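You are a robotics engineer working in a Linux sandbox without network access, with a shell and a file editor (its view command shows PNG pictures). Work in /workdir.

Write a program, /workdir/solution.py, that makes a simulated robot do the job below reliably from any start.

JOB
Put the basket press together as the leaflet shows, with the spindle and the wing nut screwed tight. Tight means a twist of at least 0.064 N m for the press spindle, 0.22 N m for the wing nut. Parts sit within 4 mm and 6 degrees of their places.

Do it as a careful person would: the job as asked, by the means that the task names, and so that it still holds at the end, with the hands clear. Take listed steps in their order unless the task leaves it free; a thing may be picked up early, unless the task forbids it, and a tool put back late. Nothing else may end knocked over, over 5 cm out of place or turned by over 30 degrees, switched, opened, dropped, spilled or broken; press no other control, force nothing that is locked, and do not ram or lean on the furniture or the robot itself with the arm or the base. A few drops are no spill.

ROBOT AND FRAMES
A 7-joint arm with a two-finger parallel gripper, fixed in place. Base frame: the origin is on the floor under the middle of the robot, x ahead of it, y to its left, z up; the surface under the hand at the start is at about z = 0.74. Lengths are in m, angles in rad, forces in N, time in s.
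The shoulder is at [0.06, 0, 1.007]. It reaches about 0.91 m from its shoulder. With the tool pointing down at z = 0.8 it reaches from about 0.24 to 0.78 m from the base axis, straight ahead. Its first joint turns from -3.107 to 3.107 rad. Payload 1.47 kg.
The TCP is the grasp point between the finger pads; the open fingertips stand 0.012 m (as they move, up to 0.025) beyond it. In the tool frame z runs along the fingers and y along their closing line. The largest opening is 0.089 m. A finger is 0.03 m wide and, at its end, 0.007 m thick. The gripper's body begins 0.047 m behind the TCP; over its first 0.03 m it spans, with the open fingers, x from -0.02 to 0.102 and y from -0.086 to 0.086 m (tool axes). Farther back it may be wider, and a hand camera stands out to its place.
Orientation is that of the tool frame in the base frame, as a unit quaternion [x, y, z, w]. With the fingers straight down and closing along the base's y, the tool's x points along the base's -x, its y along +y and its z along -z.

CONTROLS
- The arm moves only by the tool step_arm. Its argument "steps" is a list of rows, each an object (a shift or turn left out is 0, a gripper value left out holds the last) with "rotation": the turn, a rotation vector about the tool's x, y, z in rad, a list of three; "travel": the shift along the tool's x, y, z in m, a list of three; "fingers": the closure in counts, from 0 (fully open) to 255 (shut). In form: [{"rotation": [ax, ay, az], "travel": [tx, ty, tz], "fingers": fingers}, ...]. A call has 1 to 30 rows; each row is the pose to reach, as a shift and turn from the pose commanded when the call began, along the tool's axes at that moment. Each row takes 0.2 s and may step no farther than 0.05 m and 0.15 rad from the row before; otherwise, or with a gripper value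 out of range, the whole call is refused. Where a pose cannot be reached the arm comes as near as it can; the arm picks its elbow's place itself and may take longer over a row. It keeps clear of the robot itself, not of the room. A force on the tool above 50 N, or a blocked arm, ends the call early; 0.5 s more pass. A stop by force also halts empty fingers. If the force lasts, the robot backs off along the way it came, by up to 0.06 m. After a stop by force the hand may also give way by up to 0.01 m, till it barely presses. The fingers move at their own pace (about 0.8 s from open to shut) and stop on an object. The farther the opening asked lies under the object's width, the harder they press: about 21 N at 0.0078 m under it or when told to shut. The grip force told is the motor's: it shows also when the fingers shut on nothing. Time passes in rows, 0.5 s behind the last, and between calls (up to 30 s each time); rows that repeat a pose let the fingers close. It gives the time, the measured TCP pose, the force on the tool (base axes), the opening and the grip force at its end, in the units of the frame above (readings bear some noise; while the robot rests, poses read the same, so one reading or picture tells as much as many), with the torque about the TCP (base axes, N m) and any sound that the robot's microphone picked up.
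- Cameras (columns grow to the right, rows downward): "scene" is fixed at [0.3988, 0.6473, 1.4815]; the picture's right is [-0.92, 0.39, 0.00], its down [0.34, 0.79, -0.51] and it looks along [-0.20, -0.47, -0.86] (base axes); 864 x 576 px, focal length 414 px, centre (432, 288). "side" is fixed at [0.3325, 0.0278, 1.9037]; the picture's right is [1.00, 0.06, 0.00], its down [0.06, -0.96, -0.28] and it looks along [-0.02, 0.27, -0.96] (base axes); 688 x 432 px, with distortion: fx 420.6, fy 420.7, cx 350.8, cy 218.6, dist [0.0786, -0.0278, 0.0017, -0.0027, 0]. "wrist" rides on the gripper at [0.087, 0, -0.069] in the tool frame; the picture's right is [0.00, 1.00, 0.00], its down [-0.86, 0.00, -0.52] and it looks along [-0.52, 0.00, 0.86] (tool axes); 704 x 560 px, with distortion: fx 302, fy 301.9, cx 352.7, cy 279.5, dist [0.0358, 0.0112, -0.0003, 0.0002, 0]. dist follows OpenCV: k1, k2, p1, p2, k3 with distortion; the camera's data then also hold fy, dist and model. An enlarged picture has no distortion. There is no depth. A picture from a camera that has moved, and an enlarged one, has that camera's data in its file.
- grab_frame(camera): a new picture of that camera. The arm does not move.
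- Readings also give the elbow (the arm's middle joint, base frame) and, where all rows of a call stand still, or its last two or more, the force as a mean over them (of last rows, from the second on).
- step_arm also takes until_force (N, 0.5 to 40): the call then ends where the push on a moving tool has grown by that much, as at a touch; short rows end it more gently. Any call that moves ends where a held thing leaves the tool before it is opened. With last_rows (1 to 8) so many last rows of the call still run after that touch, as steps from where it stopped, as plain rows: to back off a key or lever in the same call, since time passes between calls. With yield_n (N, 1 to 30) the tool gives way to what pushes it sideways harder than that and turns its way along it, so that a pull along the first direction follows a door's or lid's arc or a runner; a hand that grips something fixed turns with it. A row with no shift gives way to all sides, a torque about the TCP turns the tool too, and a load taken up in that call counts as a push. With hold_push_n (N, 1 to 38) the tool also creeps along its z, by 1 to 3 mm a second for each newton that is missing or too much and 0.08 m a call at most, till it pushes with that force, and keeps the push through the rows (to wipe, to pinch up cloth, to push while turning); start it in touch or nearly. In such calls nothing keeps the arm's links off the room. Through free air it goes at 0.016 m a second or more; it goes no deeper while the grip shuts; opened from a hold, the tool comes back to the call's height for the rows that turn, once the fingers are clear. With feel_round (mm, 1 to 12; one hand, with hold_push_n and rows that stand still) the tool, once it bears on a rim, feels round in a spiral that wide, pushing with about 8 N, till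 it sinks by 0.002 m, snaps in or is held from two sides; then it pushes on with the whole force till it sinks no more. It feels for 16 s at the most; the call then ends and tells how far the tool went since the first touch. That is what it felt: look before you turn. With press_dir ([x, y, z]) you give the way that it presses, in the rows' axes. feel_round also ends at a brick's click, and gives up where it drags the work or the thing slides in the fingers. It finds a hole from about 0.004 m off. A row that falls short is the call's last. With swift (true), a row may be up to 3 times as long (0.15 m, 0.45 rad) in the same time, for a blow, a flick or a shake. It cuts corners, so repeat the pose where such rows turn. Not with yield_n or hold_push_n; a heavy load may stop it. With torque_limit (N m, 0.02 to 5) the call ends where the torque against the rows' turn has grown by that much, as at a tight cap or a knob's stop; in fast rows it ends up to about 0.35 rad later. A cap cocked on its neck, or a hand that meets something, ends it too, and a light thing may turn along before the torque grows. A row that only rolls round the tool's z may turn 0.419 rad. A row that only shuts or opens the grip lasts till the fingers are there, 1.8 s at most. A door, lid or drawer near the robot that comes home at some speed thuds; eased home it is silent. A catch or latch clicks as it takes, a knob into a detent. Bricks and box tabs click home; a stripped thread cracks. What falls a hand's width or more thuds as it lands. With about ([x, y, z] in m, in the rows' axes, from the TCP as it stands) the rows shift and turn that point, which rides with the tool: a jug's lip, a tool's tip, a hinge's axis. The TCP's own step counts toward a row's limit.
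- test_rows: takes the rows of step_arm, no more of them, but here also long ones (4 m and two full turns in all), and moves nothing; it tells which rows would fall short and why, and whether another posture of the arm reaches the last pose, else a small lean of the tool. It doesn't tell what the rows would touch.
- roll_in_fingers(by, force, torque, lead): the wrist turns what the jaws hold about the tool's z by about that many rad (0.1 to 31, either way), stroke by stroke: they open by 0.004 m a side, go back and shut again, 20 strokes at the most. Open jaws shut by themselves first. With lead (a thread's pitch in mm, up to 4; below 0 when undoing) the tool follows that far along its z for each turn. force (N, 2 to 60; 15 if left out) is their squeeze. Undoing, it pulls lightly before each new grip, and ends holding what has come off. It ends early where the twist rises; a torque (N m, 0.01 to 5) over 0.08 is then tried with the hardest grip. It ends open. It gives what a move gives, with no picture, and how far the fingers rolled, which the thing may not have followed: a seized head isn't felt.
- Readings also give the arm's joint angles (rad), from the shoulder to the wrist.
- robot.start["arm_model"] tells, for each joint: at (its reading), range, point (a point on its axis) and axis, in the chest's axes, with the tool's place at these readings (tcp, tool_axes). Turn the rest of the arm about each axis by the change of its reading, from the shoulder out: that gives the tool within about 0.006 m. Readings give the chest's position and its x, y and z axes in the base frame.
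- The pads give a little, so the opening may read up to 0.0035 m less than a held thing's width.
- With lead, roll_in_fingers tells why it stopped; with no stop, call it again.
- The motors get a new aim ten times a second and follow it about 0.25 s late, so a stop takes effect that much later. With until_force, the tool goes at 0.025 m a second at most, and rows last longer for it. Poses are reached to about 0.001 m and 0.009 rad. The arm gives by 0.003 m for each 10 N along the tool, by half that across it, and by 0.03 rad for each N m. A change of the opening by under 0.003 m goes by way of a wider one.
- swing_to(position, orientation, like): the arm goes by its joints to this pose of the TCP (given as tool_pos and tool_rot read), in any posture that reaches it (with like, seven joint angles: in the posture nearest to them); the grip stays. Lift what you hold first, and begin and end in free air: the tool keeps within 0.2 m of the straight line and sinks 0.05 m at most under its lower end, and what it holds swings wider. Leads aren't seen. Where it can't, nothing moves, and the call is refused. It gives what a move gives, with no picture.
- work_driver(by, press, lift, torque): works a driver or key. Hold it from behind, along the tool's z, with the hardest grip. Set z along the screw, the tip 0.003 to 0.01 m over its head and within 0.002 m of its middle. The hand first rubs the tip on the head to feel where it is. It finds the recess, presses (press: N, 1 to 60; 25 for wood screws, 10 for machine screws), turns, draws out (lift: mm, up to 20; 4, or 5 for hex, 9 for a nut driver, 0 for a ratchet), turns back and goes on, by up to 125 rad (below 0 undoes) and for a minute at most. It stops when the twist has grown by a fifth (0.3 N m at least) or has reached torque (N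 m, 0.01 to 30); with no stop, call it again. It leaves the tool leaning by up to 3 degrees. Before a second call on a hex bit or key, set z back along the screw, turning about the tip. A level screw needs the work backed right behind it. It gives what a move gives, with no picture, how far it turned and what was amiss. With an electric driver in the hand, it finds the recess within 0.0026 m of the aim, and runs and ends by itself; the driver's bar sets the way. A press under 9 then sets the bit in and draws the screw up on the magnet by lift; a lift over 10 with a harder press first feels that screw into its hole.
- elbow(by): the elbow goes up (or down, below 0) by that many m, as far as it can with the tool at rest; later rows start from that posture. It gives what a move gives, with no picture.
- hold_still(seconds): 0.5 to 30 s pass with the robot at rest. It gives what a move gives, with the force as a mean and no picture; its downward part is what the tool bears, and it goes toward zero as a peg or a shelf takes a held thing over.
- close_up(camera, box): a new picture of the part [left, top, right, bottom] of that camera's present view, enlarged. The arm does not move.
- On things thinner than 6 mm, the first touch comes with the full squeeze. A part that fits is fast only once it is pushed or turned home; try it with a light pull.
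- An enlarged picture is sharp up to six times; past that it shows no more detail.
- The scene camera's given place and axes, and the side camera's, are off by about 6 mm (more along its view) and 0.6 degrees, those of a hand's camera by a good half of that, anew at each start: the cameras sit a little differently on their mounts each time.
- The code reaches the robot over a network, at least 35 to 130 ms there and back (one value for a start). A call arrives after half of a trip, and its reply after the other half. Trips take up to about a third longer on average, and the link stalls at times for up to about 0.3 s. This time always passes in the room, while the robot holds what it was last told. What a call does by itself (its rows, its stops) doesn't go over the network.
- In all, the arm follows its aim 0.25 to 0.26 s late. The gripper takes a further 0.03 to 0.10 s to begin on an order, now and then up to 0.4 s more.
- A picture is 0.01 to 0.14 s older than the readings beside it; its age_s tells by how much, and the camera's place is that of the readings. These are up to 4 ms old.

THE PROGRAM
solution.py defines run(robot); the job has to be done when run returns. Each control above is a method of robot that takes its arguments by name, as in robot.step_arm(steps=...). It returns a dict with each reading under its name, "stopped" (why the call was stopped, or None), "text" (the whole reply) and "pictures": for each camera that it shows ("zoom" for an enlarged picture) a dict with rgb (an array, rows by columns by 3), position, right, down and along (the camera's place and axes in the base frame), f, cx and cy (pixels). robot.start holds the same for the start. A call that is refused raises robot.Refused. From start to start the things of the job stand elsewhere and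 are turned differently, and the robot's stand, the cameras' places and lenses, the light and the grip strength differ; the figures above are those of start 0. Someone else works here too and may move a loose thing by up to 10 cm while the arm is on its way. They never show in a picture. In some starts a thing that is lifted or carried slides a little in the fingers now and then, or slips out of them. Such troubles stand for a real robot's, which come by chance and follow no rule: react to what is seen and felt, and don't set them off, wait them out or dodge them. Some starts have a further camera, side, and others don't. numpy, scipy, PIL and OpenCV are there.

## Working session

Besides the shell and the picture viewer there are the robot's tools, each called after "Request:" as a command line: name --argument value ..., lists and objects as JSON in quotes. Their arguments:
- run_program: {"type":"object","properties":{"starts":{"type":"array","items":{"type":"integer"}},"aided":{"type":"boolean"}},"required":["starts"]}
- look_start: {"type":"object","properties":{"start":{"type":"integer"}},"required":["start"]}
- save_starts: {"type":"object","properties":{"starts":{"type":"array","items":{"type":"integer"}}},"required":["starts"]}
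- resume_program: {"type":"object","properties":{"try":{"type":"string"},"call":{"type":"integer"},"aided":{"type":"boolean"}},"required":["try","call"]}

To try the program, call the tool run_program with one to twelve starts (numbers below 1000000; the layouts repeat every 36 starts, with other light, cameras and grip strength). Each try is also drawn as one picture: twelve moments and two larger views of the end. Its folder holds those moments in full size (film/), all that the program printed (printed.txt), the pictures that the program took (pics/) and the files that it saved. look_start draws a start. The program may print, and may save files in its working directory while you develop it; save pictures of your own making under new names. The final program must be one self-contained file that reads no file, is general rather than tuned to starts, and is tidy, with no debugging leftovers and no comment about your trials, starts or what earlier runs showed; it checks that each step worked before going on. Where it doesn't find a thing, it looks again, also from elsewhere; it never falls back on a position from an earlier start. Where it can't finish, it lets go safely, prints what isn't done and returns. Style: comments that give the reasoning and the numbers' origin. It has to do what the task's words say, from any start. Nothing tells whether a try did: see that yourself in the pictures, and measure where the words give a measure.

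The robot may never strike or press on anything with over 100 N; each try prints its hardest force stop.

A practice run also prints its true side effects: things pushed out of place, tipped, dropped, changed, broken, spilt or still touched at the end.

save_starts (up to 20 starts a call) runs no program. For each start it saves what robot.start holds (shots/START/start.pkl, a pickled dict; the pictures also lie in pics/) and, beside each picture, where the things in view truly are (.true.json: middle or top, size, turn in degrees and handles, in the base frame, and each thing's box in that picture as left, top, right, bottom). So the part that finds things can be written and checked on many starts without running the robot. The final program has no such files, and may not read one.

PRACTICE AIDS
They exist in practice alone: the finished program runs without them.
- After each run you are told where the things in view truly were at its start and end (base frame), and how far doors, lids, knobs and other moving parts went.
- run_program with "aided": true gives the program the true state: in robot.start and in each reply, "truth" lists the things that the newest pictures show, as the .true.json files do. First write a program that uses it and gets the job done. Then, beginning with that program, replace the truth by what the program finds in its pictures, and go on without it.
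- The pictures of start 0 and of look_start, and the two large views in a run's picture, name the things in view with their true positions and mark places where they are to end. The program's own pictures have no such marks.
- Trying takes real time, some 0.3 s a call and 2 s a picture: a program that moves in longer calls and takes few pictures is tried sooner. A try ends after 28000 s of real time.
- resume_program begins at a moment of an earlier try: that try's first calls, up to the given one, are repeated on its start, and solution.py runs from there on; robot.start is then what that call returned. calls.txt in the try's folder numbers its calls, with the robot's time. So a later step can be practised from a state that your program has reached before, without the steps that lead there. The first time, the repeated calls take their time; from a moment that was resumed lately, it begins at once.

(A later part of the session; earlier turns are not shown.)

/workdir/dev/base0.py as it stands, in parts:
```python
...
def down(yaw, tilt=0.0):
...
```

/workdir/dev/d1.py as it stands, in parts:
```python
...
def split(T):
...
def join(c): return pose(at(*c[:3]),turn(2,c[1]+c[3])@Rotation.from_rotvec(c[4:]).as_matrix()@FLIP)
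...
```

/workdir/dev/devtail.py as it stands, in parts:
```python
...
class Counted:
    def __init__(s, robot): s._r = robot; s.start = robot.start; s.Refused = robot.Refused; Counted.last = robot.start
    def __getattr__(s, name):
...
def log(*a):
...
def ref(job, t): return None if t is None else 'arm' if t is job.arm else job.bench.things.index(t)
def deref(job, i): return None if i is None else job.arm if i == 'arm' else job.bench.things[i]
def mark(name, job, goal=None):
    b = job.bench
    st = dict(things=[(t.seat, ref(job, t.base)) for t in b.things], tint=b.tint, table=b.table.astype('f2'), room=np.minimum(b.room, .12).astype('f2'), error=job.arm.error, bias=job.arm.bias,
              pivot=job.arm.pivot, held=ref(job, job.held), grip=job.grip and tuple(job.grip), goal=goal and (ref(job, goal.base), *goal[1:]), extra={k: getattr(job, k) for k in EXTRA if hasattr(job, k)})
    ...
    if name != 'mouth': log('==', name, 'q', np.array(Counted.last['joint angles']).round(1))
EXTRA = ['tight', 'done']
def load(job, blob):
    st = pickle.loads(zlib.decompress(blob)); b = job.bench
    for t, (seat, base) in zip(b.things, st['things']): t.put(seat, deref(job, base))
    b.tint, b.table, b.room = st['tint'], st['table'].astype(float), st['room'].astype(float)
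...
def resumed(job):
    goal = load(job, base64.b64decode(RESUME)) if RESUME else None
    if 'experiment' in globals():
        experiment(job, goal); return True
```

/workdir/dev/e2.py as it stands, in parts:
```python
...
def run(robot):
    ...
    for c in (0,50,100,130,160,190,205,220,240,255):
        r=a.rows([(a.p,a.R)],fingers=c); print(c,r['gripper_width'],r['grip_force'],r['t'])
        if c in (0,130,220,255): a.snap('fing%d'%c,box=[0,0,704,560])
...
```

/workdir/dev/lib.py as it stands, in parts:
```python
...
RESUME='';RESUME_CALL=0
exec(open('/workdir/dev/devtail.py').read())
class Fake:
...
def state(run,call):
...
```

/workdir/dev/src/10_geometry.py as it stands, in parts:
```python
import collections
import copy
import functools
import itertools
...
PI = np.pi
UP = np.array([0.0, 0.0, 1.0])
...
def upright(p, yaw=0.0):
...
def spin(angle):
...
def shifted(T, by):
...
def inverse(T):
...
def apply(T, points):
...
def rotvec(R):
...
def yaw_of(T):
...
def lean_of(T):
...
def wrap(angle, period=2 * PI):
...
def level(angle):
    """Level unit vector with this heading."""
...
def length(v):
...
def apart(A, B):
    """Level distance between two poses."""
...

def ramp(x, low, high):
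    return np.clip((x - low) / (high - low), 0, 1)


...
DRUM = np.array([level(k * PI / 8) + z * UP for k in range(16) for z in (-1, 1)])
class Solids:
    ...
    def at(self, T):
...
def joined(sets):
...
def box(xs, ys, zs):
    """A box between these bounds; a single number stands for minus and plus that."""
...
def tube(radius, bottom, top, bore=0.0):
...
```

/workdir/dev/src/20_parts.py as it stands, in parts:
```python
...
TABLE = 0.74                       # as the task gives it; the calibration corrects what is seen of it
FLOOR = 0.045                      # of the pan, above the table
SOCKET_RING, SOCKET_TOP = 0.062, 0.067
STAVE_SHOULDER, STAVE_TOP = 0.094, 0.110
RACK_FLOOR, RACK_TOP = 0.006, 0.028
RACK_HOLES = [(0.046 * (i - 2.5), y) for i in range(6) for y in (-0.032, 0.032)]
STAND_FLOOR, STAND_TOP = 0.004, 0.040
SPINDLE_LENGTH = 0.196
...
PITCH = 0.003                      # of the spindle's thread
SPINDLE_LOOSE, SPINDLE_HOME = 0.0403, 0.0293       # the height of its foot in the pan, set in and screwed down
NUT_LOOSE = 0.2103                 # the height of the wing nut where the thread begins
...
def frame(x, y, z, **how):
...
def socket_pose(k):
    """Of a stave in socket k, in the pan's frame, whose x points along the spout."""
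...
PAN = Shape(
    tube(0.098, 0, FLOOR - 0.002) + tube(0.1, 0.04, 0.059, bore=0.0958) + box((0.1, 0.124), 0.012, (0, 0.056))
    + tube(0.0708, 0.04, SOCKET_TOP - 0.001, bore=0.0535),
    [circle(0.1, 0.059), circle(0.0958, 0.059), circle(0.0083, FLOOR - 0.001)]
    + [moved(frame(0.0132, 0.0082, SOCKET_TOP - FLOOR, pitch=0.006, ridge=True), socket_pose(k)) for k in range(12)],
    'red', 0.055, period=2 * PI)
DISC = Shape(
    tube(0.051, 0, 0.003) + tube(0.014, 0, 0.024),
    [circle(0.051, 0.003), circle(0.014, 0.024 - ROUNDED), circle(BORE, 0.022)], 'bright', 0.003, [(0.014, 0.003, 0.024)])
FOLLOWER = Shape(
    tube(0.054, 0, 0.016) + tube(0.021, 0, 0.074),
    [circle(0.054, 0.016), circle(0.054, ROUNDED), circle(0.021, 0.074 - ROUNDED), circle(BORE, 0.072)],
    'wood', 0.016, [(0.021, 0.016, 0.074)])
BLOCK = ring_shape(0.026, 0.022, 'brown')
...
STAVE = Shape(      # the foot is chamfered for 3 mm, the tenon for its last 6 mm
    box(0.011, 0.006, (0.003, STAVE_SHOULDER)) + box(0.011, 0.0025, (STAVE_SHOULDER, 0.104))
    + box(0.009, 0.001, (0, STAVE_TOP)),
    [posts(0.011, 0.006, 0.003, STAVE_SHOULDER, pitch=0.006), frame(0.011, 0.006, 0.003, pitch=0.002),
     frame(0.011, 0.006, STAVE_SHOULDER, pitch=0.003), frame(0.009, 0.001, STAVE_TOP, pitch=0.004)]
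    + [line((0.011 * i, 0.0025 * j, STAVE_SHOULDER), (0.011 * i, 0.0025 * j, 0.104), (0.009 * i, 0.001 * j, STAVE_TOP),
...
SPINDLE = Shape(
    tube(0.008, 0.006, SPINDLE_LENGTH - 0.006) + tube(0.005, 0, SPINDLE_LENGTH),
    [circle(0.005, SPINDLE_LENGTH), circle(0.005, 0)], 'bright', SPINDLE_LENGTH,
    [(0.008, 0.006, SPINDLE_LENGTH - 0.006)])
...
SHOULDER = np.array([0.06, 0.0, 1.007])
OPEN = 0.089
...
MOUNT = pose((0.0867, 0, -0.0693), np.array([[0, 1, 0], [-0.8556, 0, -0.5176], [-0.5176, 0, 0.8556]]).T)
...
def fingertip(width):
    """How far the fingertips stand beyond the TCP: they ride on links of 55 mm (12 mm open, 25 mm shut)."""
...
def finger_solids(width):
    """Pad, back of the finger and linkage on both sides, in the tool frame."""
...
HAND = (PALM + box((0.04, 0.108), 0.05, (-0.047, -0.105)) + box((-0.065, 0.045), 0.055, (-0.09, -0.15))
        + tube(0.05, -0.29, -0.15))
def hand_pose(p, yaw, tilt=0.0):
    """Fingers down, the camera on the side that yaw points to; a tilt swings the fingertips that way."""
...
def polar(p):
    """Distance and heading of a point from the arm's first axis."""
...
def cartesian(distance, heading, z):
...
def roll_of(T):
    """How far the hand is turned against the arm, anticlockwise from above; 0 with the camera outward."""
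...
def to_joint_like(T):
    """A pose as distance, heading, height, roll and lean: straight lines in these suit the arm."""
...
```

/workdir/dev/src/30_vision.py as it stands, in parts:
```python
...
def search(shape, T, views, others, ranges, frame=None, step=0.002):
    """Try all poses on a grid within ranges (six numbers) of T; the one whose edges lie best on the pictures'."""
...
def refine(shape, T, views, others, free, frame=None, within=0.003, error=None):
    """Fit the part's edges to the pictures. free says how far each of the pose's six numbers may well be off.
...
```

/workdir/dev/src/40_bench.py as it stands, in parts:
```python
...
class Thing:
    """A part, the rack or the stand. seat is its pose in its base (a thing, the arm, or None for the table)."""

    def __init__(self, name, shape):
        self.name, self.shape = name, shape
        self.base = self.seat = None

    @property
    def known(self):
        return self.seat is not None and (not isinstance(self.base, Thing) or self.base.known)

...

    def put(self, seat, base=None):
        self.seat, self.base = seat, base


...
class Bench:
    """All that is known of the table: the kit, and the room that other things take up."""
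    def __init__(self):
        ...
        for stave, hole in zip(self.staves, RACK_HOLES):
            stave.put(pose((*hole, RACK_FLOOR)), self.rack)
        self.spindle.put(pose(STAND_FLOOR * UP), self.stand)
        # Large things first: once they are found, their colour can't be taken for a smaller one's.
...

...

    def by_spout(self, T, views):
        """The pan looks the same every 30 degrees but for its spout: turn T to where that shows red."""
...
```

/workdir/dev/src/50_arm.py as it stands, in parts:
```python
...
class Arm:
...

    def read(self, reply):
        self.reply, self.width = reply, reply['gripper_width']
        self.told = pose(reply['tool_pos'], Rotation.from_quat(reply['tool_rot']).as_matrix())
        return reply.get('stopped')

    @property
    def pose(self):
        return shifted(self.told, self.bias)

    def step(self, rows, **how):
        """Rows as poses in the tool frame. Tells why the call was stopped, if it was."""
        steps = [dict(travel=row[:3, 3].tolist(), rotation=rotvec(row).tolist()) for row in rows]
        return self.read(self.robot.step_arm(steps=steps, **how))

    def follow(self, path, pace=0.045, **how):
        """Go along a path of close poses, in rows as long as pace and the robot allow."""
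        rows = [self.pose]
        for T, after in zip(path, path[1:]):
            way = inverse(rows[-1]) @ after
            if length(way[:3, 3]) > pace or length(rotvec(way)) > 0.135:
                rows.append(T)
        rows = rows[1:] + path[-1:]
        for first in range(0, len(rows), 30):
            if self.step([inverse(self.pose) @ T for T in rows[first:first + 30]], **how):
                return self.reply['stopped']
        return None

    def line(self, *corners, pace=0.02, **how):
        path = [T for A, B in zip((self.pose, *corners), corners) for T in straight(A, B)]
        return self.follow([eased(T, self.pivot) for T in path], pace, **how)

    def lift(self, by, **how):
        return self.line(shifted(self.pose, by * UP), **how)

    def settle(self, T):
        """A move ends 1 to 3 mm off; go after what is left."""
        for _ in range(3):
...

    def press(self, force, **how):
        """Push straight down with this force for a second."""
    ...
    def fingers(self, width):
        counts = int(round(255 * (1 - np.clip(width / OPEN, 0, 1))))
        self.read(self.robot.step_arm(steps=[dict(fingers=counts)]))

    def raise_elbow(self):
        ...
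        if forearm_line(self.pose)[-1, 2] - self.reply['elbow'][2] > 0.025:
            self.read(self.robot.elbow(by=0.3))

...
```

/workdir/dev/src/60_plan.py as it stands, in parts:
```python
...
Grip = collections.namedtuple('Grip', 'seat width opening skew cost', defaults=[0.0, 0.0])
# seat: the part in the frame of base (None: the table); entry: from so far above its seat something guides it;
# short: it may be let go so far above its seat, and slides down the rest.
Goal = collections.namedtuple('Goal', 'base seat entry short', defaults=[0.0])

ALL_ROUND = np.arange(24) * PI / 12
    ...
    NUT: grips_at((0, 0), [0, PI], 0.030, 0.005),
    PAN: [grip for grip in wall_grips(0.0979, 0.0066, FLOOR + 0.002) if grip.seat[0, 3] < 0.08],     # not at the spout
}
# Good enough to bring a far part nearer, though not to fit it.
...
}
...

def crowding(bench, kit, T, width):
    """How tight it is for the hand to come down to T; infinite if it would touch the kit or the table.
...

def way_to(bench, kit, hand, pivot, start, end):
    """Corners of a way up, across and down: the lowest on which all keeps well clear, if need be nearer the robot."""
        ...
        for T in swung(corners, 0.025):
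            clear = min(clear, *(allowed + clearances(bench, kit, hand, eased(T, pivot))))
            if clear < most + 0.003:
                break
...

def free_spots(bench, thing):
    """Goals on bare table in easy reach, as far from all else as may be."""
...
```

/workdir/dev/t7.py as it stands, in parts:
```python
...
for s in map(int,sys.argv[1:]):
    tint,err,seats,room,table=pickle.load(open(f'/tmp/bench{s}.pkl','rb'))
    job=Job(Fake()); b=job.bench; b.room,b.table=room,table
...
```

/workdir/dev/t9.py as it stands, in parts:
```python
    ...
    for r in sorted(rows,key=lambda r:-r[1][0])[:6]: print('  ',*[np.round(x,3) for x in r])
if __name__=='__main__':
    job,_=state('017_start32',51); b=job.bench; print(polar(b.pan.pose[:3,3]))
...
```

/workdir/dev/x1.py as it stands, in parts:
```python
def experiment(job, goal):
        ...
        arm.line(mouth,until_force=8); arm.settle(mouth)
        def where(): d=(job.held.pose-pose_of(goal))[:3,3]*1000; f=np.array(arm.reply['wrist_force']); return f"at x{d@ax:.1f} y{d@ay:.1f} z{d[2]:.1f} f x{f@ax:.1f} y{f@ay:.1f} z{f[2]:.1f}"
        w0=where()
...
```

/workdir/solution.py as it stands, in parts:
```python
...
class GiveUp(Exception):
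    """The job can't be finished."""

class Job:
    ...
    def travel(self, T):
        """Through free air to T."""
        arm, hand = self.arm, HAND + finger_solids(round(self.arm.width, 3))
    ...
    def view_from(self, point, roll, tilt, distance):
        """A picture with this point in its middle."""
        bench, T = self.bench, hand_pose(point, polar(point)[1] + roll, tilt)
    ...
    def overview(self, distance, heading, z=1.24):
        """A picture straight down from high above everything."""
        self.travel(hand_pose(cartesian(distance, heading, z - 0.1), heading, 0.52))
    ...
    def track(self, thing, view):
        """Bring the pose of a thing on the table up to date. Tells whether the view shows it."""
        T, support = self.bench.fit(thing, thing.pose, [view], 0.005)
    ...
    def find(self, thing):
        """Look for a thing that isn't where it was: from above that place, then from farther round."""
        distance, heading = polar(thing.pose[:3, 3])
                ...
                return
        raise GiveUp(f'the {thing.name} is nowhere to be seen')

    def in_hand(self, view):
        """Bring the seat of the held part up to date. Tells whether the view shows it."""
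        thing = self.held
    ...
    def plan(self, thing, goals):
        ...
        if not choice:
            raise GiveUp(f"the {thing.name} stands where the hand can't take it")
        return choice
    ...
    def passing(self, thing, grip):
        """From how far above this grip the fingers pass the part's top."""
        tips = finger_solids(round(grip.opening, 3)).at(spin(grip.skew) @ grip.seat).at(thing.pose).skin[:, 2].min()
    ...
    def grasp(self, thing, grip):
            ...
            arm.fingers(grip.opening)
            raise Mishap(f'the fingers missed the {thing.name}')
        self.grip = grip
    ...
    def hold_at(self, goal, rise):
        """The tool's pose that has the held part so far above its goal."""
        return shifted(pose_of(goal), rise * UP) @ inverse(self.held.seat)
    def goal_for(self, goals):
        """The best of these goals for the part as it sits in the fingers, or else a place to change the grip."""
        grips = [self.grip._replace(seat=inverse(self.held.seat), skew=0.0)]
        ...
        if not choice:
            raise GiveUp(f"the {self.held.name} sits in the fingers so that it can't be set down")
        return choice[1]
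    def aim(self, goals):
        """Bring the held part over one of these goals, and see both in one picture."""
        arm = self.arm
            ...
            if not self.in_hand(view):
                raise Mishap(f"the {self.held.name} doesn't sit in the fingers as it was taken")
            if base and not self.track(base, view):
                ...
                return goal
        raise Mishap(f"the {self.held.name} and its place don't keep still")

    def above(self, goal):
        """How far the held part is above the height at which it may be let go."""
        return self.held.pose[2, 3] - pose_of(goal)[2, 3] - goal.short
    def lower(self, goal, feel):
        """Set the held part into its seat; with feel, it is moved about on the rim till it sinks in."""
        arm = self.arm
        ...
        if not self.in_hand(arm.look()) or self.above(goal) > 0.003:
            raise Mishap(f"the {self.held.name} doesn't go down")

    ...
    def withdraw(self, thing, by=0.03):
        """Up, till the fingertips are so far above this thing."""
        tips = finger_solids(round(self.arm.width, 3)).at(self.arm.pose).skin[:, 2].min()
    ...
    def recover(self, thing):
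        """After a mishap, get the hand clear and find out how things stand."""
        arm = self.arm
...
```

View /workdir/start0/pics/000_scene.png

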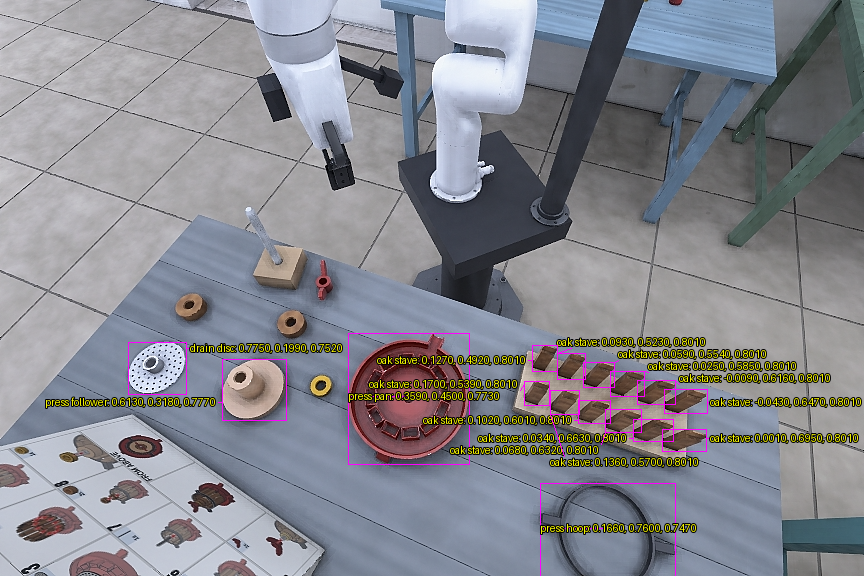

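```bash
cd /workdir; for d in runs/016_start* runs/017_start*; do echo "### $d"; grep -a -E "MISHAP|NOT SEATED|!!" $d/log.txt | cut -c1-260; cat $d/printed.txt | cut -c1-200 | tail -4; done; python3 dev/slides.py 017 | tail -30; python3 dev/slides.py 016 | tail
```

```text
### runs/016_start0
[50 86] track pan 0.92 [ 0.204 -0.24 ] 0.00
stave: stopped in row 1: the force on the tool changed by as much as was asked; the commanded pose now lies on the row's line, as far along as the tool got
[51 88] == mishap q [ 0.6  0.6  0.6  1.4 -0.4  1.2 -1.1]
Stopped: the stave is nowhere to be seen. Not done: the staves, the hoop, the follower, the spindle, tightening the spindle, the blocks, the washer, the wing nut, tightening the wing nut, the last loo
### runs/016_start23
[552 970] measure block 0.56 [0.164 0.562 0.088] [-0.328  0.656 -0.004]
[553 970] track pan 0.59 [0.021 0.004] 0.00
[553 970] measure spindle 0.79 [-0.017  0.013 -0.669] [0.078 0.06  0.   ]
The press is put together.
### runs/016_start27
[570 1000] measure block 0.54 [-0.4  0.3 -4.8] [-0.13  -0.653  0.001]
[571 1000] track pan 0.64 [0.007 0.001] -0.00
[571 1000] measure spindle 0.79 [ 0.004 -0.003  0.123] [ 0.052  0.068 -0.   ]
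The press is put together.
### runs/016_start32
[18 42] take pan [0.594 0.403 0.74 ] pick [ 0.661  0.5    0.812 -0.013  0.     0.    -0.   ] place [ 0.617  0.489  0.812 -0.003  0.     0.     0.   ] None
[21 48] track pan 0.92 [-0.453  0.325] 0.00
[26 55] gripped 7.90 [-0.862  2.038 -0.405] [-1.5, 2.4, -0.2]
Stopped: the fingers missed the pan. Not done: the pan, the drain disc, the staves, the hoop, the follower, the spindle, tightening the spindle, the blocks, the washer, the wing nut, tightening the wi
### runs/017_start0
[336 655] !! roll_in_fingers ['mean force: [0.07, -0.32, -0.12]', 'fingers rolled: 6.702', 'strokes: 5', 'stopped: the twist at the wrist rose to the torque asked for']
The press is put together.
### runs/017_start1
[27 55] MISHAP drain disc the fingers missed the drain disc 46.10 [ 0.541 -0.679  0.775] [-0.8, -0.2, -0.4]
drain disc: the fingers missed the drain disc
Stopped: the drain disc stands where the hand can't take it. Not done: the drain disc, the staves, the hoop, the follower, the spindle, tightening the spindle, the blocks, the washer, the wing nut, ti
### runs/017_start10
Stopped: the hoop stands where the hand can't take it. Not done: the hoop, the follower, the spindle, tightening the spindle, the blocks, the washer, the wing nut, tightening the wing nut, the last lo
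### runs/017_start19
[329 654] !! roll_in_fingers ['mean force: [-0.01, -0.22, 0.1]', 'fingers rolled: 6.877', 'strokes: 5', 'stopped: the twist at the wrist rose to the torque asked for']
The press is put together.
### runs/017_start20
[27 53] !! step_arm ['stopped in row 8: the held thing left the tool; the commanded pose is now the measured one']
[27 53] MISHAP drain disc stopped in row 8: the held thing left the tool; the commanded pose is now the measured one 15.90 [0.685 0.105 0.877] [1.1, 2.2, 0.3]
[41 71] !! step_arm ['stopped in row 7: the held thing left the tool; the commanded pose is now the measured one']
[41 71] MISHAP drain disc stopped in row 7: the held thing left the tool; the commanded pose is now the measured one 16.10 [0.709 0.094 0.878] [0.9, 1.6, 0.4]
[162 265] MISHAP stave the stave doesn't go down 12.00 [0.576 0.218 0.861] [-1.3, -0.3, 7.2]
[375 706] !! roll_in_fingers ['mean force: [-0.09, 0.18, -0.19]', 'fingers rolled: 6.44', 'strokes: 5', 'stopped: the twist at the wrist rose to the torque asked for']
drain disc: stopped in row 8: the held thing left the tool; the commanded pose is now the measured one
drain disc: stopped in row 7: the held thing left the tool; the commanded pose is now the measured one
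stave: the stave doesn't go down
The press is put together.
### runs/017_start24
[296 508] !! step_arm ['heard: thud', 'stopped in row 9: the held thing left the tool; the commanded pose is now the measured one']
[296 508] MISHAP follower stopped in row 9: the held thing left the tool; the commanded pose is now the measured one 29.60 [0.586 0.358 1.006] [-0.8, 1.3, -0.2]
[360 695] !! roll_in_fingers ['mean force: [-0.04, 0.12, 0.05]', 'fingers rolled: 6.178', 'strokes: 5', 'stopped: the twist at the wrist rose to the torque asked for']
follower: stopped in row 9: the held thing left the tool; the commanded pose is now the measured one
The press is put together.
### runs/017_start28
           ~~~~~~~~~~~~^^
Refused: row 1 steps farther than a row can; nothing moved
### runs/017_start29
Stopped: the fingers missed the spindle. Not done: tightening the spindle, the blocks, the washer, the wing nut, tightening the wing nut, the last look
### runs/017_start3
Stopped: stopped in row 4: the force on the tool changed by as much as was asked; the commanded pose now lies on the row's line, as far along as the tool got. Not done: the pan, the drain disc, the st
### runs/017_start32
[51 90] NOT SEATED
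Stopped: the stave stands where the hand can't take it. Not done: the staves, the hoop, the follower, the spindle, tightening the spindle, the blocks, the washer, the wing nut, tightening the wing nut
start0 
     [336 655] !! roll_in_fingers ['mean force: [0.07, -0.32, -0.12]', 'fingers rolled: 6.702', 'strokes: 5', 'stopped: the twist at the wrist rose to the torque asked for']
start1 
start10 
start19 spind@304 s0.66 z-1 r-2 w16; wing @391 s0.82 z4 r-10 w30; wing @393 s0.75 z-1 r2 w30
     [329 654] !! roll_in_fingers ['mean force: [-0.01, -0.22, 0.1]', 'fingers rolled: 6.877', 'strokes: 5', 'stopped: the twist at the wrist rose to the torque asked for']
start20 stave@162 s0.50 z-0 r-0 w12; stave@167 s0.81 z3 r0 w12; stave@256 s0.83 z33 r0 w12; block@388 s0.78 z-1 r2 w52
     [27 53] !! step_arm ['stopped in row 8: the held thing left the tool; the commanded pose is now the measured one']
     [41 71] !! step_arm ['stopped in row 7: the held thing left the tool; the commanded pose is now the measured one']
     [375 706] !! roll_in_fingers ['mean force: [-0.09, 0.18, -0.19]', 'fingers rolled: 6.44', 'strokes: 5', 'stopped: the twist at the wrist rose to the torque asked for']
start24 stave@111 s0.67 z0 r-5 w12; spind@330 s0.69 z19 r-1 w16
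     [296 508] !! step_arm ['heard: thud', 'stopped in row 9: the held thing left the tool; the commanded pose is now the measured one']
     [360 695] !! roll_in_fingers ['mean force: [-0.04, 0.12, 0.05]', 'fingers rolled: 6.178', 'strokes: 5', 'stopped: the twist at the wrist rose to the torque asked for']
start28 
start29 stave@137 s0.80 z3 r0 w12; stave@172 s0.81 z3 r0 w12; stave@241 s0.82 z4 r-0 w12
start3 
start32 
     NOTSEATED [51 90] measure drain disc 0.89 [ 0.5  0.8 -8.8] [-0.728  0.794  0.022]grep: runs/016_start0/log.txt: No such file or directory
grep: runs/016_start23/log.txt: No such file or directory
grep: runs/016_start27/log.txt: No such file or directory
grep: runs/016_start32/log.txt: No such file or directory
Traceback (most recent call last):
  File "/workdir/dev/slides.py", line 4, in <module>
    for l in open(d+'/log.txt'):
             ~~~~^^^^^^^^^^^^^^
FileNotFoundError: [Errno 2] No such file or directory: '/workdir/runs/016_start0/log.txt'
```

```bash
cd /workdir; for d in runs/017_start{19,20,24}; do echo "### $d"; grep -a -E "stroke|measure wing|gripped" $d/log.txt | tail -9 | cut -c1-160; done; for d in runs/016_start{23,27}; do echo "### $d"; grep -a -E "stroke|measure wing|gripped" $d/printed.txt | tail -9 | cut -c1-160; done; ls runs/017_start19/state* | tail -12; tail -5 runs/017_start28/log.txt | cut -c1-250
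```

```text
### runs/017_start19
[508 946] gripped 29.80 [-0.156 -0.471 -0.23 ] [0.1, -0.8, 0.1]
[509 951] stroke False 3.14 False 199.22 [0.2, -3.3, 0.9] [0.0, -0.05, -0.01] 29.80
[513 956] measure wing nut 0.87 [-0.102  0.033  0.756] [ 0.823  0.38  -0.093]
[518 962] gripped 29.90 [-0.231 -0.685  0.175] [-1.8, -0.8, 1.9]
[519 966] stroke False 2.06 True 198.48 [0.7, -0.2, 1.6] [-0.02, 0.0, -0.01] 29.90
[523 969] measure wing nut 0.86 [ 0.129 -0.107  0.052] [-0.022 -0.884 -0.289]
[528 976] gripped 30.00 [-0.217  0.22  -0.267] [0.9, 2.1, -0.3]
[529 983] stroke True 0.65 True 197.55 [0.4, -0.2, -0.2] [-0.04, -0.02, -0.19] 28.80
[536 987] measure wing nut 0.40 [-0.169  0.166 -0.461] [ 0.049 -0.117 -0.828]
### runs/017_start20
[558 1003] gripped 29.90 [-0.477 -0.169  0.197] [-1.3, -0.2, 0.6]
[559 1008] stroke False 3.12 False 200.10 [-0.7, -1.8, 2.9] [0.0, 0.0, 0.01] 29.90
[563 1013] measure wing nut 0.88 [-0.083 -0.239  0.496] [ 0.717  0.285 -0.259]
[568 1019] gripped 30.00 [-0.333 -0.822 -0.036] [-1.4, -1.1, -0.2]
[569 1024] stroke False 2.19 True 199.10 [0.2, 0.2, 0.8] [-0.02, -0.03, -0.06] 28.70
[573 1027] measure wing nut 0.76 [-0.505 -0.009 -0.01 ] [ 0.2 -1.2 14.5]
[578 1033] gripped 29.90 [ 0.021  0.331 -0.176] [0.5, 2.2, -0.1]
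[579 1040] stroke True 0.56 True 198.05 [-1.7, 0.2, 0.0] [0.03, 0.03, -0.18] 28.70
[586 1045] measure wing nut 0.50 [-0.124 -0.141  2.018] [0.001 0.32  0.929]
### runs/017_start24
[549 999] gripped 30.00 [ 0.302 -0.088  0.394] [0.0, 0.6, -0.5]
[550 1004] stroke False 3.16 False 200.25 [-0.7, -0.2, 2.8] [-0.02, -0.01, -0.03] 30.00
[554 1009] measure wing nut 0.88 [ 0.169 -0.087  0.286] [0.929 0.644 0.142]
[559 1015] gripped 30.10 [ 0.353 -0.729 -0.07 ] [1.1, 0.5, 0.2]
[560 1020] stroke False 2.30 True 199.03 [0.8, 0.0, 0.2] [0.06, -0.02, -0.13] 29.50
[564 1023] measure wing nut 0.85 [-0.007 -0.037  0.724] [ 0.  -1.2  5.2]
[569 1029] gripped 30.20 [ 0.787  0.21  -0.875] [-0.5, -2.0, 1.4]
[570 1036] stroke True 0.61 True 198.66 [-0.8, -1.0, 0.2] [0.02, 0.01, -0.15] 28.80
[577 1041] measure wing nut 0.45 [-0.066  0.115  0.716] [ 0.227  0.118 -1.349]
### runs/016_start23
[521 929] gripped 30.20 [ 0.416 -0.63  -0.407] [0.5, 0.0, 0.5]
[522 934] stroke False 3.14 False 199.74 [-3.1, 1.3, 0.4] [-0.01, 0.0, 0.03] 30.20
[526 939] measure wing nut 0.88 [0.083 0.087 0.498] [0.801 0.115 0.467]
[531 945] gripped 29.90 [-0.028 -0.689  0.323] [-0.3, -0.7, 0.5]
[532 949] stroke False 1.81 True 198.74 [-0.3, 0.4, 0.0] [-0.01, 0.0, -0.14] 29.90
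[536 952] measure wing nut 0.83 [-0.11  -0.071  0.817] [ 0.053 -0.696  0.475]
[541 959] gripped 30.10 [-0.303  0.215  0.055] [-0.9, -1.2, -0.2]
[542 966] stroke True 0.64 True 198.69 [-0.7, -1.0, 0.4] [-0.03, 0.01, -0.02] 29.10
[549 970] measure wing nut 0.40 [-0.191  0.191  0.045] [ 0.083 -0.03  -0.029]
### runs/016_start27
[539 958] gripped 29.80 [-0.156  1.181 -0.735] [0.0, 0.7, 0.3]
[540 963] stroke False 3.13 False 199.76 [1.4, -2.0, 1.8] [0.03, -0.04, 0.03] 29.80
[544 968] measure wing nut 0.88 [-0.016  0.039  0.665] [ 0.784  0.262 -0.237]
[549 974] gripped 30.10 [-0.006  0.508 -0.281] [0.1, -1.0, 0.8]
[550 979] stroke False 2.35 True 198.93 [0.4, 1.1, 0.5] [0.01, -0.01, -0.14] 30.10
[554 982] measure wing nut 0.86 [-0.28   0.174  0.63 ] [-0.501 -0.96   0.332]
[559 988] gripped 29.90 [-0.25   0.095 -0.689] [-2.1, -0.7, -0.2]
[560 996] stroke True 0.61 True 198.44 [-1.3, -1.2, 0.6] [0.0, 0.04, -0.12] 28.70
[567 1000] measure wing nut 0.40 [-0.05   0.402  0.884] [0.163 0.022 0.343]
runs/017_start19/state_364.z
runs/017_start19/state_376.z
runs/017_start19/state_380.z
runs/017_start19/state_397.z
runs/017_start19/state_402.z
runs/017_start19/state_47.z
runs/017_start19/state_51.z
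runs/017_start19/state_531.z
runs/017_start19/state_66.z
runs/017_start19/state_70.z
runs/017_start19/state_82.z
runs/017_start19/state_86.z
[37 68] == fit stave q [-1.1  0.2  0.4  2.6 -0.1 -0.4 -0. ]
[37 68] take stave [0.311 0.033 0.746] pick [ 0.253  0.145  0.819  1.499  0.     0.    -0.   ] place [ 0.586 -0.609  0.858 -1.486  0.     0.     0.   ] pan
[40 74] track rack 0.71 [-0.017  0.66 ] -0.00
[43 81] gripped 12.00 [-0.121 -0.087 -0.384] [-0.1, -0.4, -0.2]
[44 83] way 0.97
```

```bash
cd /workdir; grep -a -E "^\[(15[0-9]|16[0-9]|17[0-5]) " runs/017_start20/log.txt | cut -c1-200; echo; grep -a -h -E "lowered True|pushed" runs/017_start*/log.txt | cut -c1-150 | head -70
```

```text
[150 246] gripped 12.00 [-0.51  -0.007  0.096] [0.1, -0.6, 0.1]
[151 248] way 1.00
[153 252] in hand stave 0.86 [0.038 0.828 0.227] [0.239 0.122 0.032] 12.00
[153 252] track pan 0.75 [0.718 0.489] -0.00
[158 261] lowered True 20.38 [ 0.248 -0.495] [0.3, 0.4, -0.4]
[159 262] pushed None 5.68 [ 0.142 -0.187] [1.4, -0.5, -0.5]
[160 264] pushed None 3.19 [ 0.518 -0.182] [-2.9, -1.4, 7.3]
[161 265] pushed None 3.21 [ 0.584 -0.164] [-1.3, -0.3, 7.2]
[162 265] in hand stave 0.50 [-0.096  0.069 -0.062] [ 0.104 -0.065 -0.024] 12.00
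[162 265] MISHAP stave the stave doesn't go down 12.00 [0.576 0.218 0.861] [-1.3, -0.3, 7.2]
[162 265] == mishap q [ 0.5  0.4 -0.1  1.8  0.   0.9 -0.4]
[165 267] == fit stave q [ 0.5  0.4 -0.1  1.8  0.   1.  -0.4]
[165 267] way 1.00
[167 268] in hand stave 0.81 [ 0.1 -0.1  3.4] [-0.096  0.276  0.014] 12.00
[167 268] track pan 0.74 [ 0.085 -0.215] 0.00
[172 278] lowered True 0.35 [-0.548 -0.505] [-0.3, 1.7, -0.3]
[175 282] track pan 0.80 [-0.001 -0.02 ] -0.00
[175 282] measure stave 0.72 [ 0.25  -0.129 -0.225] [ 0.18  -0.155  0.007]
[175 282] == fit stave q [ 0.4  0.3 -0.1  1.7  0.   1.1 -0.4]
[175 282] take stave [0.151 0.422 0.746] pick [0.43  1.351 0.819 1.075 0.    0.    0.   ] place [ 0.559  0.616  0.858 -0.353  0.     0.    -0.   ] pan

[53 91] lowered True 0.56 [ 0.231 -0.005] [-0.2, 0.1, 0.4]
[147 252] lowered True 0.22 [-0.172  0.253] [-0.2, 0.4, 0.8]
[182 313] lowered True 0.12 [0.915 0.017] [0.7, 0.1, 0.3]
[239 412] lowered True -0.08 [-0.047  0.411] [0.5, -0.2, 0.8]
[258 444] lowered True -0.26 [0.583 0.621] [-0.1, 0.4, 0.0]
[275 468] lowered True 1.07 [0.188 1.038] [0.6, 0.2, -1.9]
[294 499] lowered True 0.61 [1.78  1.704] [0.2, -0.7, 0.4]
[313 530] lowered True 0.21 [-0.711 -0.022] [0.3, 0.5, -2.0]
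[409 764] lowered True 0.49 [-0.315 -0.408] [-0.4, -0.6, -2.7]
[107 183] lowered True 0.36 [-0.099  0.163] [0.1, -0.3, 0.6]
[126 214] lowered True 17.66 [0.581 0.075] [-0.1, -0.5, -0.8]
[127 216] pushed None 0.86 [0.581 0.175] [-0.2, -0.7, 0.8]
[146 247] lowered True 0.54 [ 0.291 -0.112] [-0.7, 0.0, 1.3]
[165 279] lowered True 0.05 [-0.255 -0.474] [1.2, -0.5, 0.6]
[179 305] lowered True 17.11 [-0.018 -0.392] [-0.3, -0.6, 0.6]
[180 306] pushed None 2.01 [-0.113 -0.62 ] [0.9, -0.1, 0.5]
[218 373] lowered True -0.22 [0.018 0.15 ] [0.4, -1.0, 0.8]
[237 407] lowered True 0.25 [-0.299 -0.643] [-0.1, 0.0, 0.3]
[256 441] lowered True -0.03 [ 0.222 -0.865] [-0.1, 0.2, 1.0]
[121 218] lowered True 15.11 [ 0.263 -0.166] [-0.3, -0.1, -1.0]
[122 219] pushed None 1.18 [-0.077  0.124] [0.4, 0.0, 0.3]
[140 248] lowered True 16.81 [0.152 0.293] [-0.7, -0.1, 0.4]
[141 250] pushed None 11.01 [-1.048  0.393] [0.5, 0.6, -1.1]
[142 252] pushed None -1.01 [-0.872  0.552] [-1.5, -0.2, 6.3]
[199 344] lowered True -1.01 [0.065 0.194] [-0.2, -0.5, 0.2]
[309 532] lowered True 1.51 [1.399 0.938] [-0.3, -0.3, -2.8]
[398 762] lowered True 7.48 [-0.25   0.628] [0.6, -1.1, -1.7]
[399 764] pushed None 2.81 [-0.273 -0.21 ] [-1.2, -0.9, 3.9]
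[82 125] lowered True 17.15 [-0.097  0.536] [-0.6, -0.7, -0.5]
[83 127] pushed None 3.45 [-0.397  0.336] [-0.3, 0.6, -0.7]
[84 128] pushed None -0.26 [-0.197  0.486] [-1.0, -1.3, 7.8]
[120 193] lowered True 16.76 [-0.117  0.433] [-1.1, -0.5, 0.1]
[121 195] pushed None 3.86 [-0.317  0.333] [-0.3, -0.1, -0.1]
[122 197] pushed None -0.26 [-0.097  0.138] [-1.4, -0.5, 7.3]
[158 261] lowered True 20.38 [ 0.248 -0.495] [0.3, 0.4, -0.4]
[159 262] pushed None 5.68 [ 0.142 -0.187] [1.4, -0.5, -0.5]
[160 264] pushed None 3.19 [ 0.518 -0.182] [-2.9, -1.4, 7.3]
[161 265] pushed None 3.21 [ 0.584 -0.164] [-1.3, -0.3, 7.2]
[172 278] lowered True 0.35 [-0.548 -0.505] [-0.3, 1.7, -0.3]
[189 311] lowered True 1.20 [0.235 0.083] [-0.4, -0.5, 0.3]
[205 339] lowered True -0.01 [-0.172  0.231] [-0.5, 0.3, 0.7]
[223 368] lowered True 0.73 [ 0.404 -0.132] [0.0, -0.9, 0.8]
[242 402] lowered True -0.16 [-0.336  0.426] [-0.9, -1.0, -0.3]
[280 467] lowered True 0.01 [-0.218 -0.287] [-0.1, 1.7, 1.3]
[318 526] lowered True 1.20 [0.872 0.31 ] [-0.7, -1.1, -1.0]
[352 583] lowered True 0.11 [-0.425  0.33 ] [0.2, -1.2, -2.3]
[444 815] lowered True 8.72 [-0.259 -0.02 ] [0.1, 0.0, -1.9]
[445 817] pushed None 0.34 [-0.278 -0.089] [-2.4, -0.7, 5.0]
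[34 65] lowered True -1.67 [-0.676  0.366] [0.1, -0.7, -1.1]
[109 194] lowered True 3.22 [0.64  0.028] [0.3, 0.9, 0.7]
[110 195] pushed None 3.11 [0.691 0.223] [-0.1, -0.7, 8.4]
[130 229] lowered True 0.76 [ 0.229 -0.318] [0.3, -0.2, 1.3]
[168 295] lowered True 0.28 [-0.241  0.391] [-1.0, 0.5, 0.4]
[224 394] lowered True 0.03 [ 0.261 -0.051] [-0.9, -0.1, -0.7]
[243 427] lowered True 17.09 [ 0.724 -0.353] [0.2, -0.5, -0.1]
[244 429] pushed None 0.59 [ 0.424 -0.253] [0.7, 0.6, 0.0]
[34 67] lowered True -0.37 [0.173 0.058] [-0.4, 0.6, -2.4]
[51 91] lowered True -0.09 [-0.333  0.483] [0.1, 1.4, 0.4]
[70 123] lowered True 0.52 [0.935 0.134] [0.2, -0.6, 0.7]
[89 156] lowered True 0.24 [ 0.197 -0.174] [-0.2, 0.5, 1.1]
[108 189] lowered True -0.09 [-0.222  0.455] [0.0, 0.5, 0.8]
[123 220] lowered True 0.21 [-0.282 -0.053] [-0.7, -0.6, 1.2]
[159 282] lowered True 0.19 [0.316 0.087] [0.2, 0.1, -0.1]
[177 313] lowered True -0.12 [0.015 0.347] [-0.9, -0.7, 0.2]
[196 347] lowered True 0.90 [0.266 0.222] [-0.3, 0.7, 0.2]
[210 375] lowered True 0.02 [0.031 0.544] [0.7, 0.2, 0.4]
[229 408] lowered True -0.14 [ 0.594 -0.422] [-0.9, 1.5, 0.4]
[246 441] lowered True 0.21 [ 0.347 -0.361] [0.0, -0.5, 0.0]
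[265 467] lowered True 0.81 [ 0.123 -0.028] [0.1, 0.9, -1.8]
[282 495] lowered True -0.00 [0.541 0.477] [-0.3, 0.1, 0.4]
```

```bash
cd /workdir; cp -r dev/src dev/src_v1; python3 - <<'EOF'
import re
def sub(f,a,b,n=1):
    s=open(f).read(); assert s.count(a)>=1,(f,a); open(f,'w').write(s.replace(a,b) if n==0 else s.replace(a,b,n))
g='dev/src/10_geometry.py'
sub(g,'''def ramp(x, low, high):''','''def close(A, B, shift, angle):
    """Whether two poses differ by less than this shift and this angle."""
    return length(A[:3, 3] - B[:3, 3]) < shift and length(rotvec(inverse(A) @ B)) < angle


def ramp(x, low, high):''')
p='dev/src/20_parts.py'
sub(p,'''    + tube(0.0708, 0.04, SOCKET_TOP - 0.001, bore=0.0535),''','''    + tube(0.0708, 0.04, SOCKET_TOP - 0.001, bore=0.0535)
    + joined(box((0.085, 0.106), 0.012, (0, 0.02)).at(spin(foot)) for foot in (PI / 3, PI, -PI / 3)),''')
b='dev/src/40_bench.py'
sub(b,'''    """A part, the rack or the stand. seat is its pose in its base (a thing, the arm, or None for the table)."""

    def __init__(self, name, shape):
        self.name, self.shape = name, shape
        self.base = self.seat = None
''','''    """A part, the rack or the stand.

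    seat is its pose in its base (a thing, the arm, or None for the table), depth how far it sticks in there.
    """

    def __init__(self, name, shape):
        self.name, self.shape = name, shape
        self.put(None)
''')
sub(b,'''    def put(self, seat, base=None):
        self.seat, self.base = seat, base
''','''    def put(self, seat, base=None, depth=0.0):
        self.seat, self.base, self.depth = seat, base, depth
''')
sub(b,"stave.put(pose((*hole, RACK_FLOOR)), self.rack)","stave.put(pose((*hole, RACK_FLOOR)), self.rack, RACK_TOP - RACK_FLOOR)")
sub(b,"self.spindle.put(pose(STAND_FLOOR * UP), self.stand)","self.spindle.put(pose(STAND_FLOOR * UP), self.stand, STAND_TOP - STAND_FLOOR)")
sub(b,'''    def by_spout(self''','''    def fit_seated(self, thing, views, turns=0.0):
        """The pose of a part that was set into its seat, and its support. It may have stuck higher up."""
        T, shape, others = thing.pose, thing.shape, self.solids(thing)
        T = search(shape, T, views, others, [0, 0, 0, 0, 0, turns])
        stuck = search(shape, shifted(T, 0.008 * UP), views, others, [0, 0, 0.014, 0, 0, 0])
        fits = [refine(shape, start, views, others, [0.0015, 0.0015, 0.003, 0.03, 0.03, 0.03]) for start in (T, stuck)]
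        return fits[int(fits[1][1] > fits[0][1] + 0.08)]

    def by_spout(self''')
a='dev/src/50_arm.py'
s=open(a).read()
i=s.index('    def read(self, reply):'); j=s.index('    def line(self')
s=s[:i]+'''    def read(self, reply):
        self.reply, self.width = reply, reply['gripper_width']
        self.told = pose(reply['tool_pos'], Rotation.from_quat(reply['tool_rot']).as_matrix())

    def call(self, control, **arguments):
        """Use a control that gives readings. Tells why the call was stopped, if it was."""
        try:
            self.read(getattr(self.robot, control)(**arguments))
        except self.robot.Refused as refusal:
            raise Mishap(str(refusal)) from refusal
        return self.reply.get('stopped')

    @property
    def pose(self):
        return shifted(self.told, self.bias)

    def step(self, rows, **how):
        """Rows as poses in the tool frame."""
        steps = [dict(travel=row[:3, 3].tolist(), rotation=rotvec(row).tolist()) for row in rows]
        return self.call('step_arm', steps=steps, **how)

    def follow(self, path, pace=0.045, **how):
        """Go along a path of close poses, in rows as long as pace and the robot allow."""
        while path:
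            path, rows = straight(self.pose, path[0]) + path[1:], [self.pose]
            while path and len(rows) <= 30:
                T = path.pop(0)
                if not path or not close(rows[-1], path[0], pace, 0.135):
                    rows.append(T)
            if self.step([inverse(rows[0]) @ T for T in rows[1:]], **how):
                return self.reply['stopped']
            if not close(rows[-1], self.pose, 0.015, 0.08):
                return 'the arm fell short'
        return None

'''+s[j:]
s=s.replace("        self.read(self.robot.step_arm(steps=[dict(fingers=counts)]))","        self.call('step_arm', steps=[dict(fingers=counts)])")
s=s.replace("            self.read(self.robot.elbow(by=0.3))","            self.call('elbow', by=0.3)")
s=s.replace('''    def press(self''','''    def unwind(self):
        """Turn the last joint back to the middle of its range."""
        return self.roll(-self.reply['joint angles'][6])

    def press(self''')
open(a,'w').write(s)

f='dev/src/60_plan.py'
s=open(f).read()
s=s.replace('''    PAN: [grip for grip in wall_grips(0.0979, 0.0066, FLOOR + 0.002) if grip.seat[0, 3] < 0.08],     # not at the spout
''','')
s=s.replace('''# seat: the part in the frame of base (None: the table); entry: from so far above its seat something guides it;
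# short: it may be let go so far above its seat, and slides down the rest.
Goal = collections.namedtuple('Goal', 'base seat entry short', defaults=[0.0])
''','''# seat: the part in the frame of base (None: the table); depth: from so far above its seat something guides it;
# short: it may be let go so far above its seat, and slides down the rest.
Goal = collections.namedtuple('Goal', 'base seat depth short', defaults=[0.0, 0.0])

LET_GO = 0.007      # by so much the jaws open to let go: more than the pads' give, less than the staves' spacing
''')
i=s.index('def crowding('); j=s.index('def way_to(')
s=s[:i]+s[j:]
s=s.replace('''            clear = min(clear, *(allowed + clearances(bench, kit, hand, eased(T, pivot))))
''','''            T = eased(T, pivot)
            clear = min(clear, *(allowed + clearances(bench, kit, hand, T)), apply(T, hand.skin)[:, 2].min() - TABLE)
''')
i=s.index('def free_spots(')
s=s[:i]+'''def free_spots(bench, thing, keep_off=None):
    """Goals on bare table, as far from all else and as easy to reach as may be."""
    kit, body = bench.solids(thing), 0.7 * thing.shape.radius      # ears and wings can be turned to where there is room
    cells = np.stack(np.meshgrid(MAP_X[::5], MAP_Y[::5], [TABLE], indexing='ij'), -1)[bench.table > body + 0.025, 0]
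    reach = length(cells[:, :2] - SHOULDER[:2])
    room = np.minimum(kit.distance(cells + 0.01 * UP), bench.room_at(cells)) - body
    score = np.minimum(room, 0.1) - 0.5 * np.maximum(reach - 0.6, 0)
    usable = (reach > 0.33) & (reach < 0.74) & (room > 0.012)
    if keep_off:
        usable &= length(cells - keep_off.pose[:3, 3]) > 0.25       # so far back even a leaning hand passes above
    spots = []
    while len(spots) < 6 and usable.any():
        spots.append(cells[np.where(usable, score, -np.inf).argmax()])
        usable &= length(cells - spots[-1]) > 0.05
    seats = [upright(spot, yaw) for spot in spots for yaw in ALL_ROUND[::2]]
    return [Goal(None, seat) for seat in seats if kit.gap(thing.shape.solids.at(seat)) > 0.008]


class Plan:
    """Chooses how to move a part, as things stand or as if some were not there."""

    def __init__(self, bench, thing, *absent):
        self.bench, self.thing, self.kit = bench, thing, bench.solids(thing, *absent)
        self.known = {}

    def once(self, function, T, *more):
        key = (function, np.round(T, 4).tobytes(), *more)
        if key not in self.known:
            self.known[key] = function(T, *more)
        return self.known[key]

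    def crowding(self, T, width):
        """How tight it is for the hand to come down to T; infinite if it would touch the kit or the table.

        Other things are known only roughly, so they make a pose dear but never rule it out.
        """
        if HAND.at(T).skin[:, 2].min() < TABLE + 0.008:
            return np.inf
        hand = HAND + finger_solids(round(width, 3))
        gap, room = np.min([clearances(self.bench, self.kit, hand, shifted(T, rise * UP))
                            for rise in (0, 0.015, 0.04, 0.08)], 0)
        return np.inf if gap < 0.001 else 0.6 * ramp(-gap, -0.012, 0) ** 2 + 3 * ramp(-room, -0.03, 0.03) ** 2

    def best(self, start, grips, goals, suits=lambda goal: True):
        """The grip and the goal that suit the arm best, or None if none will do. Without a start, the part is held."""
        options, places = [], [shifted(pose_of(goal), goal.short * UP) for goal in goals]
        for grip in grips:
            take = start and pose_of(start) @ spin(grip.skew) @ grip.seat
            first = strain(take, start.depth) + grip.cost if start else 0
            if first < np.inf:
                options += [(first + self.once(strain, place @ grip.seat, goal.depth - goal.short), grip, take, k)
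                            for k, (goal, place) in enumerate(zip(goals, places))]
        best, least, suited = None, np.inf, functools.lru_cache(None)(lambda k: suits(goals[k]))
        for cost, grip, take, k in sorted(options, key=lambda option: option[0]):
            if cost >= least:
                break
            if start:
                cost += self.once(self.crowding, take, grip.opening)
            if cost < least:
                cost += self.once(self.crowding, places[k] @ grip.seat, grip.width + LET_GO)
            if cost < least and suited(k):
                best, least = (grip, goals[k]), cost
        return best

    def stopovers(self):
        """Places where the part can be set down, to take it anew."""
        bench, shape = self.bench, self.thing.shape
        if shape is SPINDLE:
            return [Goal(bench.stand, upright(STAND_FLOOR * UP, yaw), STAND_TOP - STAND_FLOOR) for yaw in ALL_ROUND]
        if shape is not STAVE:
            return free_spots(bench, self.thing)
        holes = [upright((*hole, RACK_FLOOR), yaw) for hole in RACK_HOLES for yaw in (0, PI)]
        return [Goal(bench.rack, hole, RACK_TOP - RACK_FLOOR) for hole in holes
                if all(apart(hole, other.seat) > 0.01 for other in bench.within(bench.rack))]

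    def first_leg(self, goals):
        """A grip and one of these goals; or, where no grip serves both ends, a place on the way to change it."""
        thing, grips = self.thing, GRIPS[self.thing.shape]
        start = Goal(thing.base, thing.seat, thing.depth)
        return self.best(start, grips, goals) or self.best(
            start, grips + FETCHING.get(thing.shape, []), self.stopovers(), lambda stop: self.best(stop, grips, goals))
'''
open(f,'w').write(s)
EOF
cat > dev/src/70_job.py <<'EOF'


# ---------------------------------------------------------------------------
# Handling a part
# ---------------------------------------------------------------------------

SAG = 0.015        # room under a carried part, should it slide in the fingers


class GiveUp(Exception):
    """The job can't be finished."""


def expect(stopped):
    if stopped:
        raise Mishap(stopped.split(';')[0])


class Worker:
    """The arm at the bench: it finds, takes, carries and sets down."""

    def __init__(self, robot):
        self.arm, self.bench = Arm(robot), Bench()
        self.held = self.grip = None
        self.spare = []                # where the held part was meant to go, if not to its place in the press
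        self.tries = 0                 # at setting the held part down

    # ----- getting about -----

    def travel(self, T):
        """Through free air to T."""
        arm, hand = self.arm, HAND + finger_solids(round(self.arm.width, 3))
        if self.held:
            hand += self.held.shape.solids.at(self.held.seat) + self.held.shape.solids.at(
                inverse(arm.pose) @ shifted(self.held.pose, -SAG * UP))
        corners = [arm.pose, T]
        if self.bench.room is not None:
            corners = way_to(self.bench, self.bench.solids(*filter(None, [self.held])), hand, arm.pivot, arm.pose, T)
        log('way', round(max(T[2, 3] for T in corners), 3)) if self.held else None  #dev
        expect(arm.follow([eased(one, arm.pivot) for one in swung(corners, 0.004)]))

    def view_from(self, point, roll, tilt, distance):
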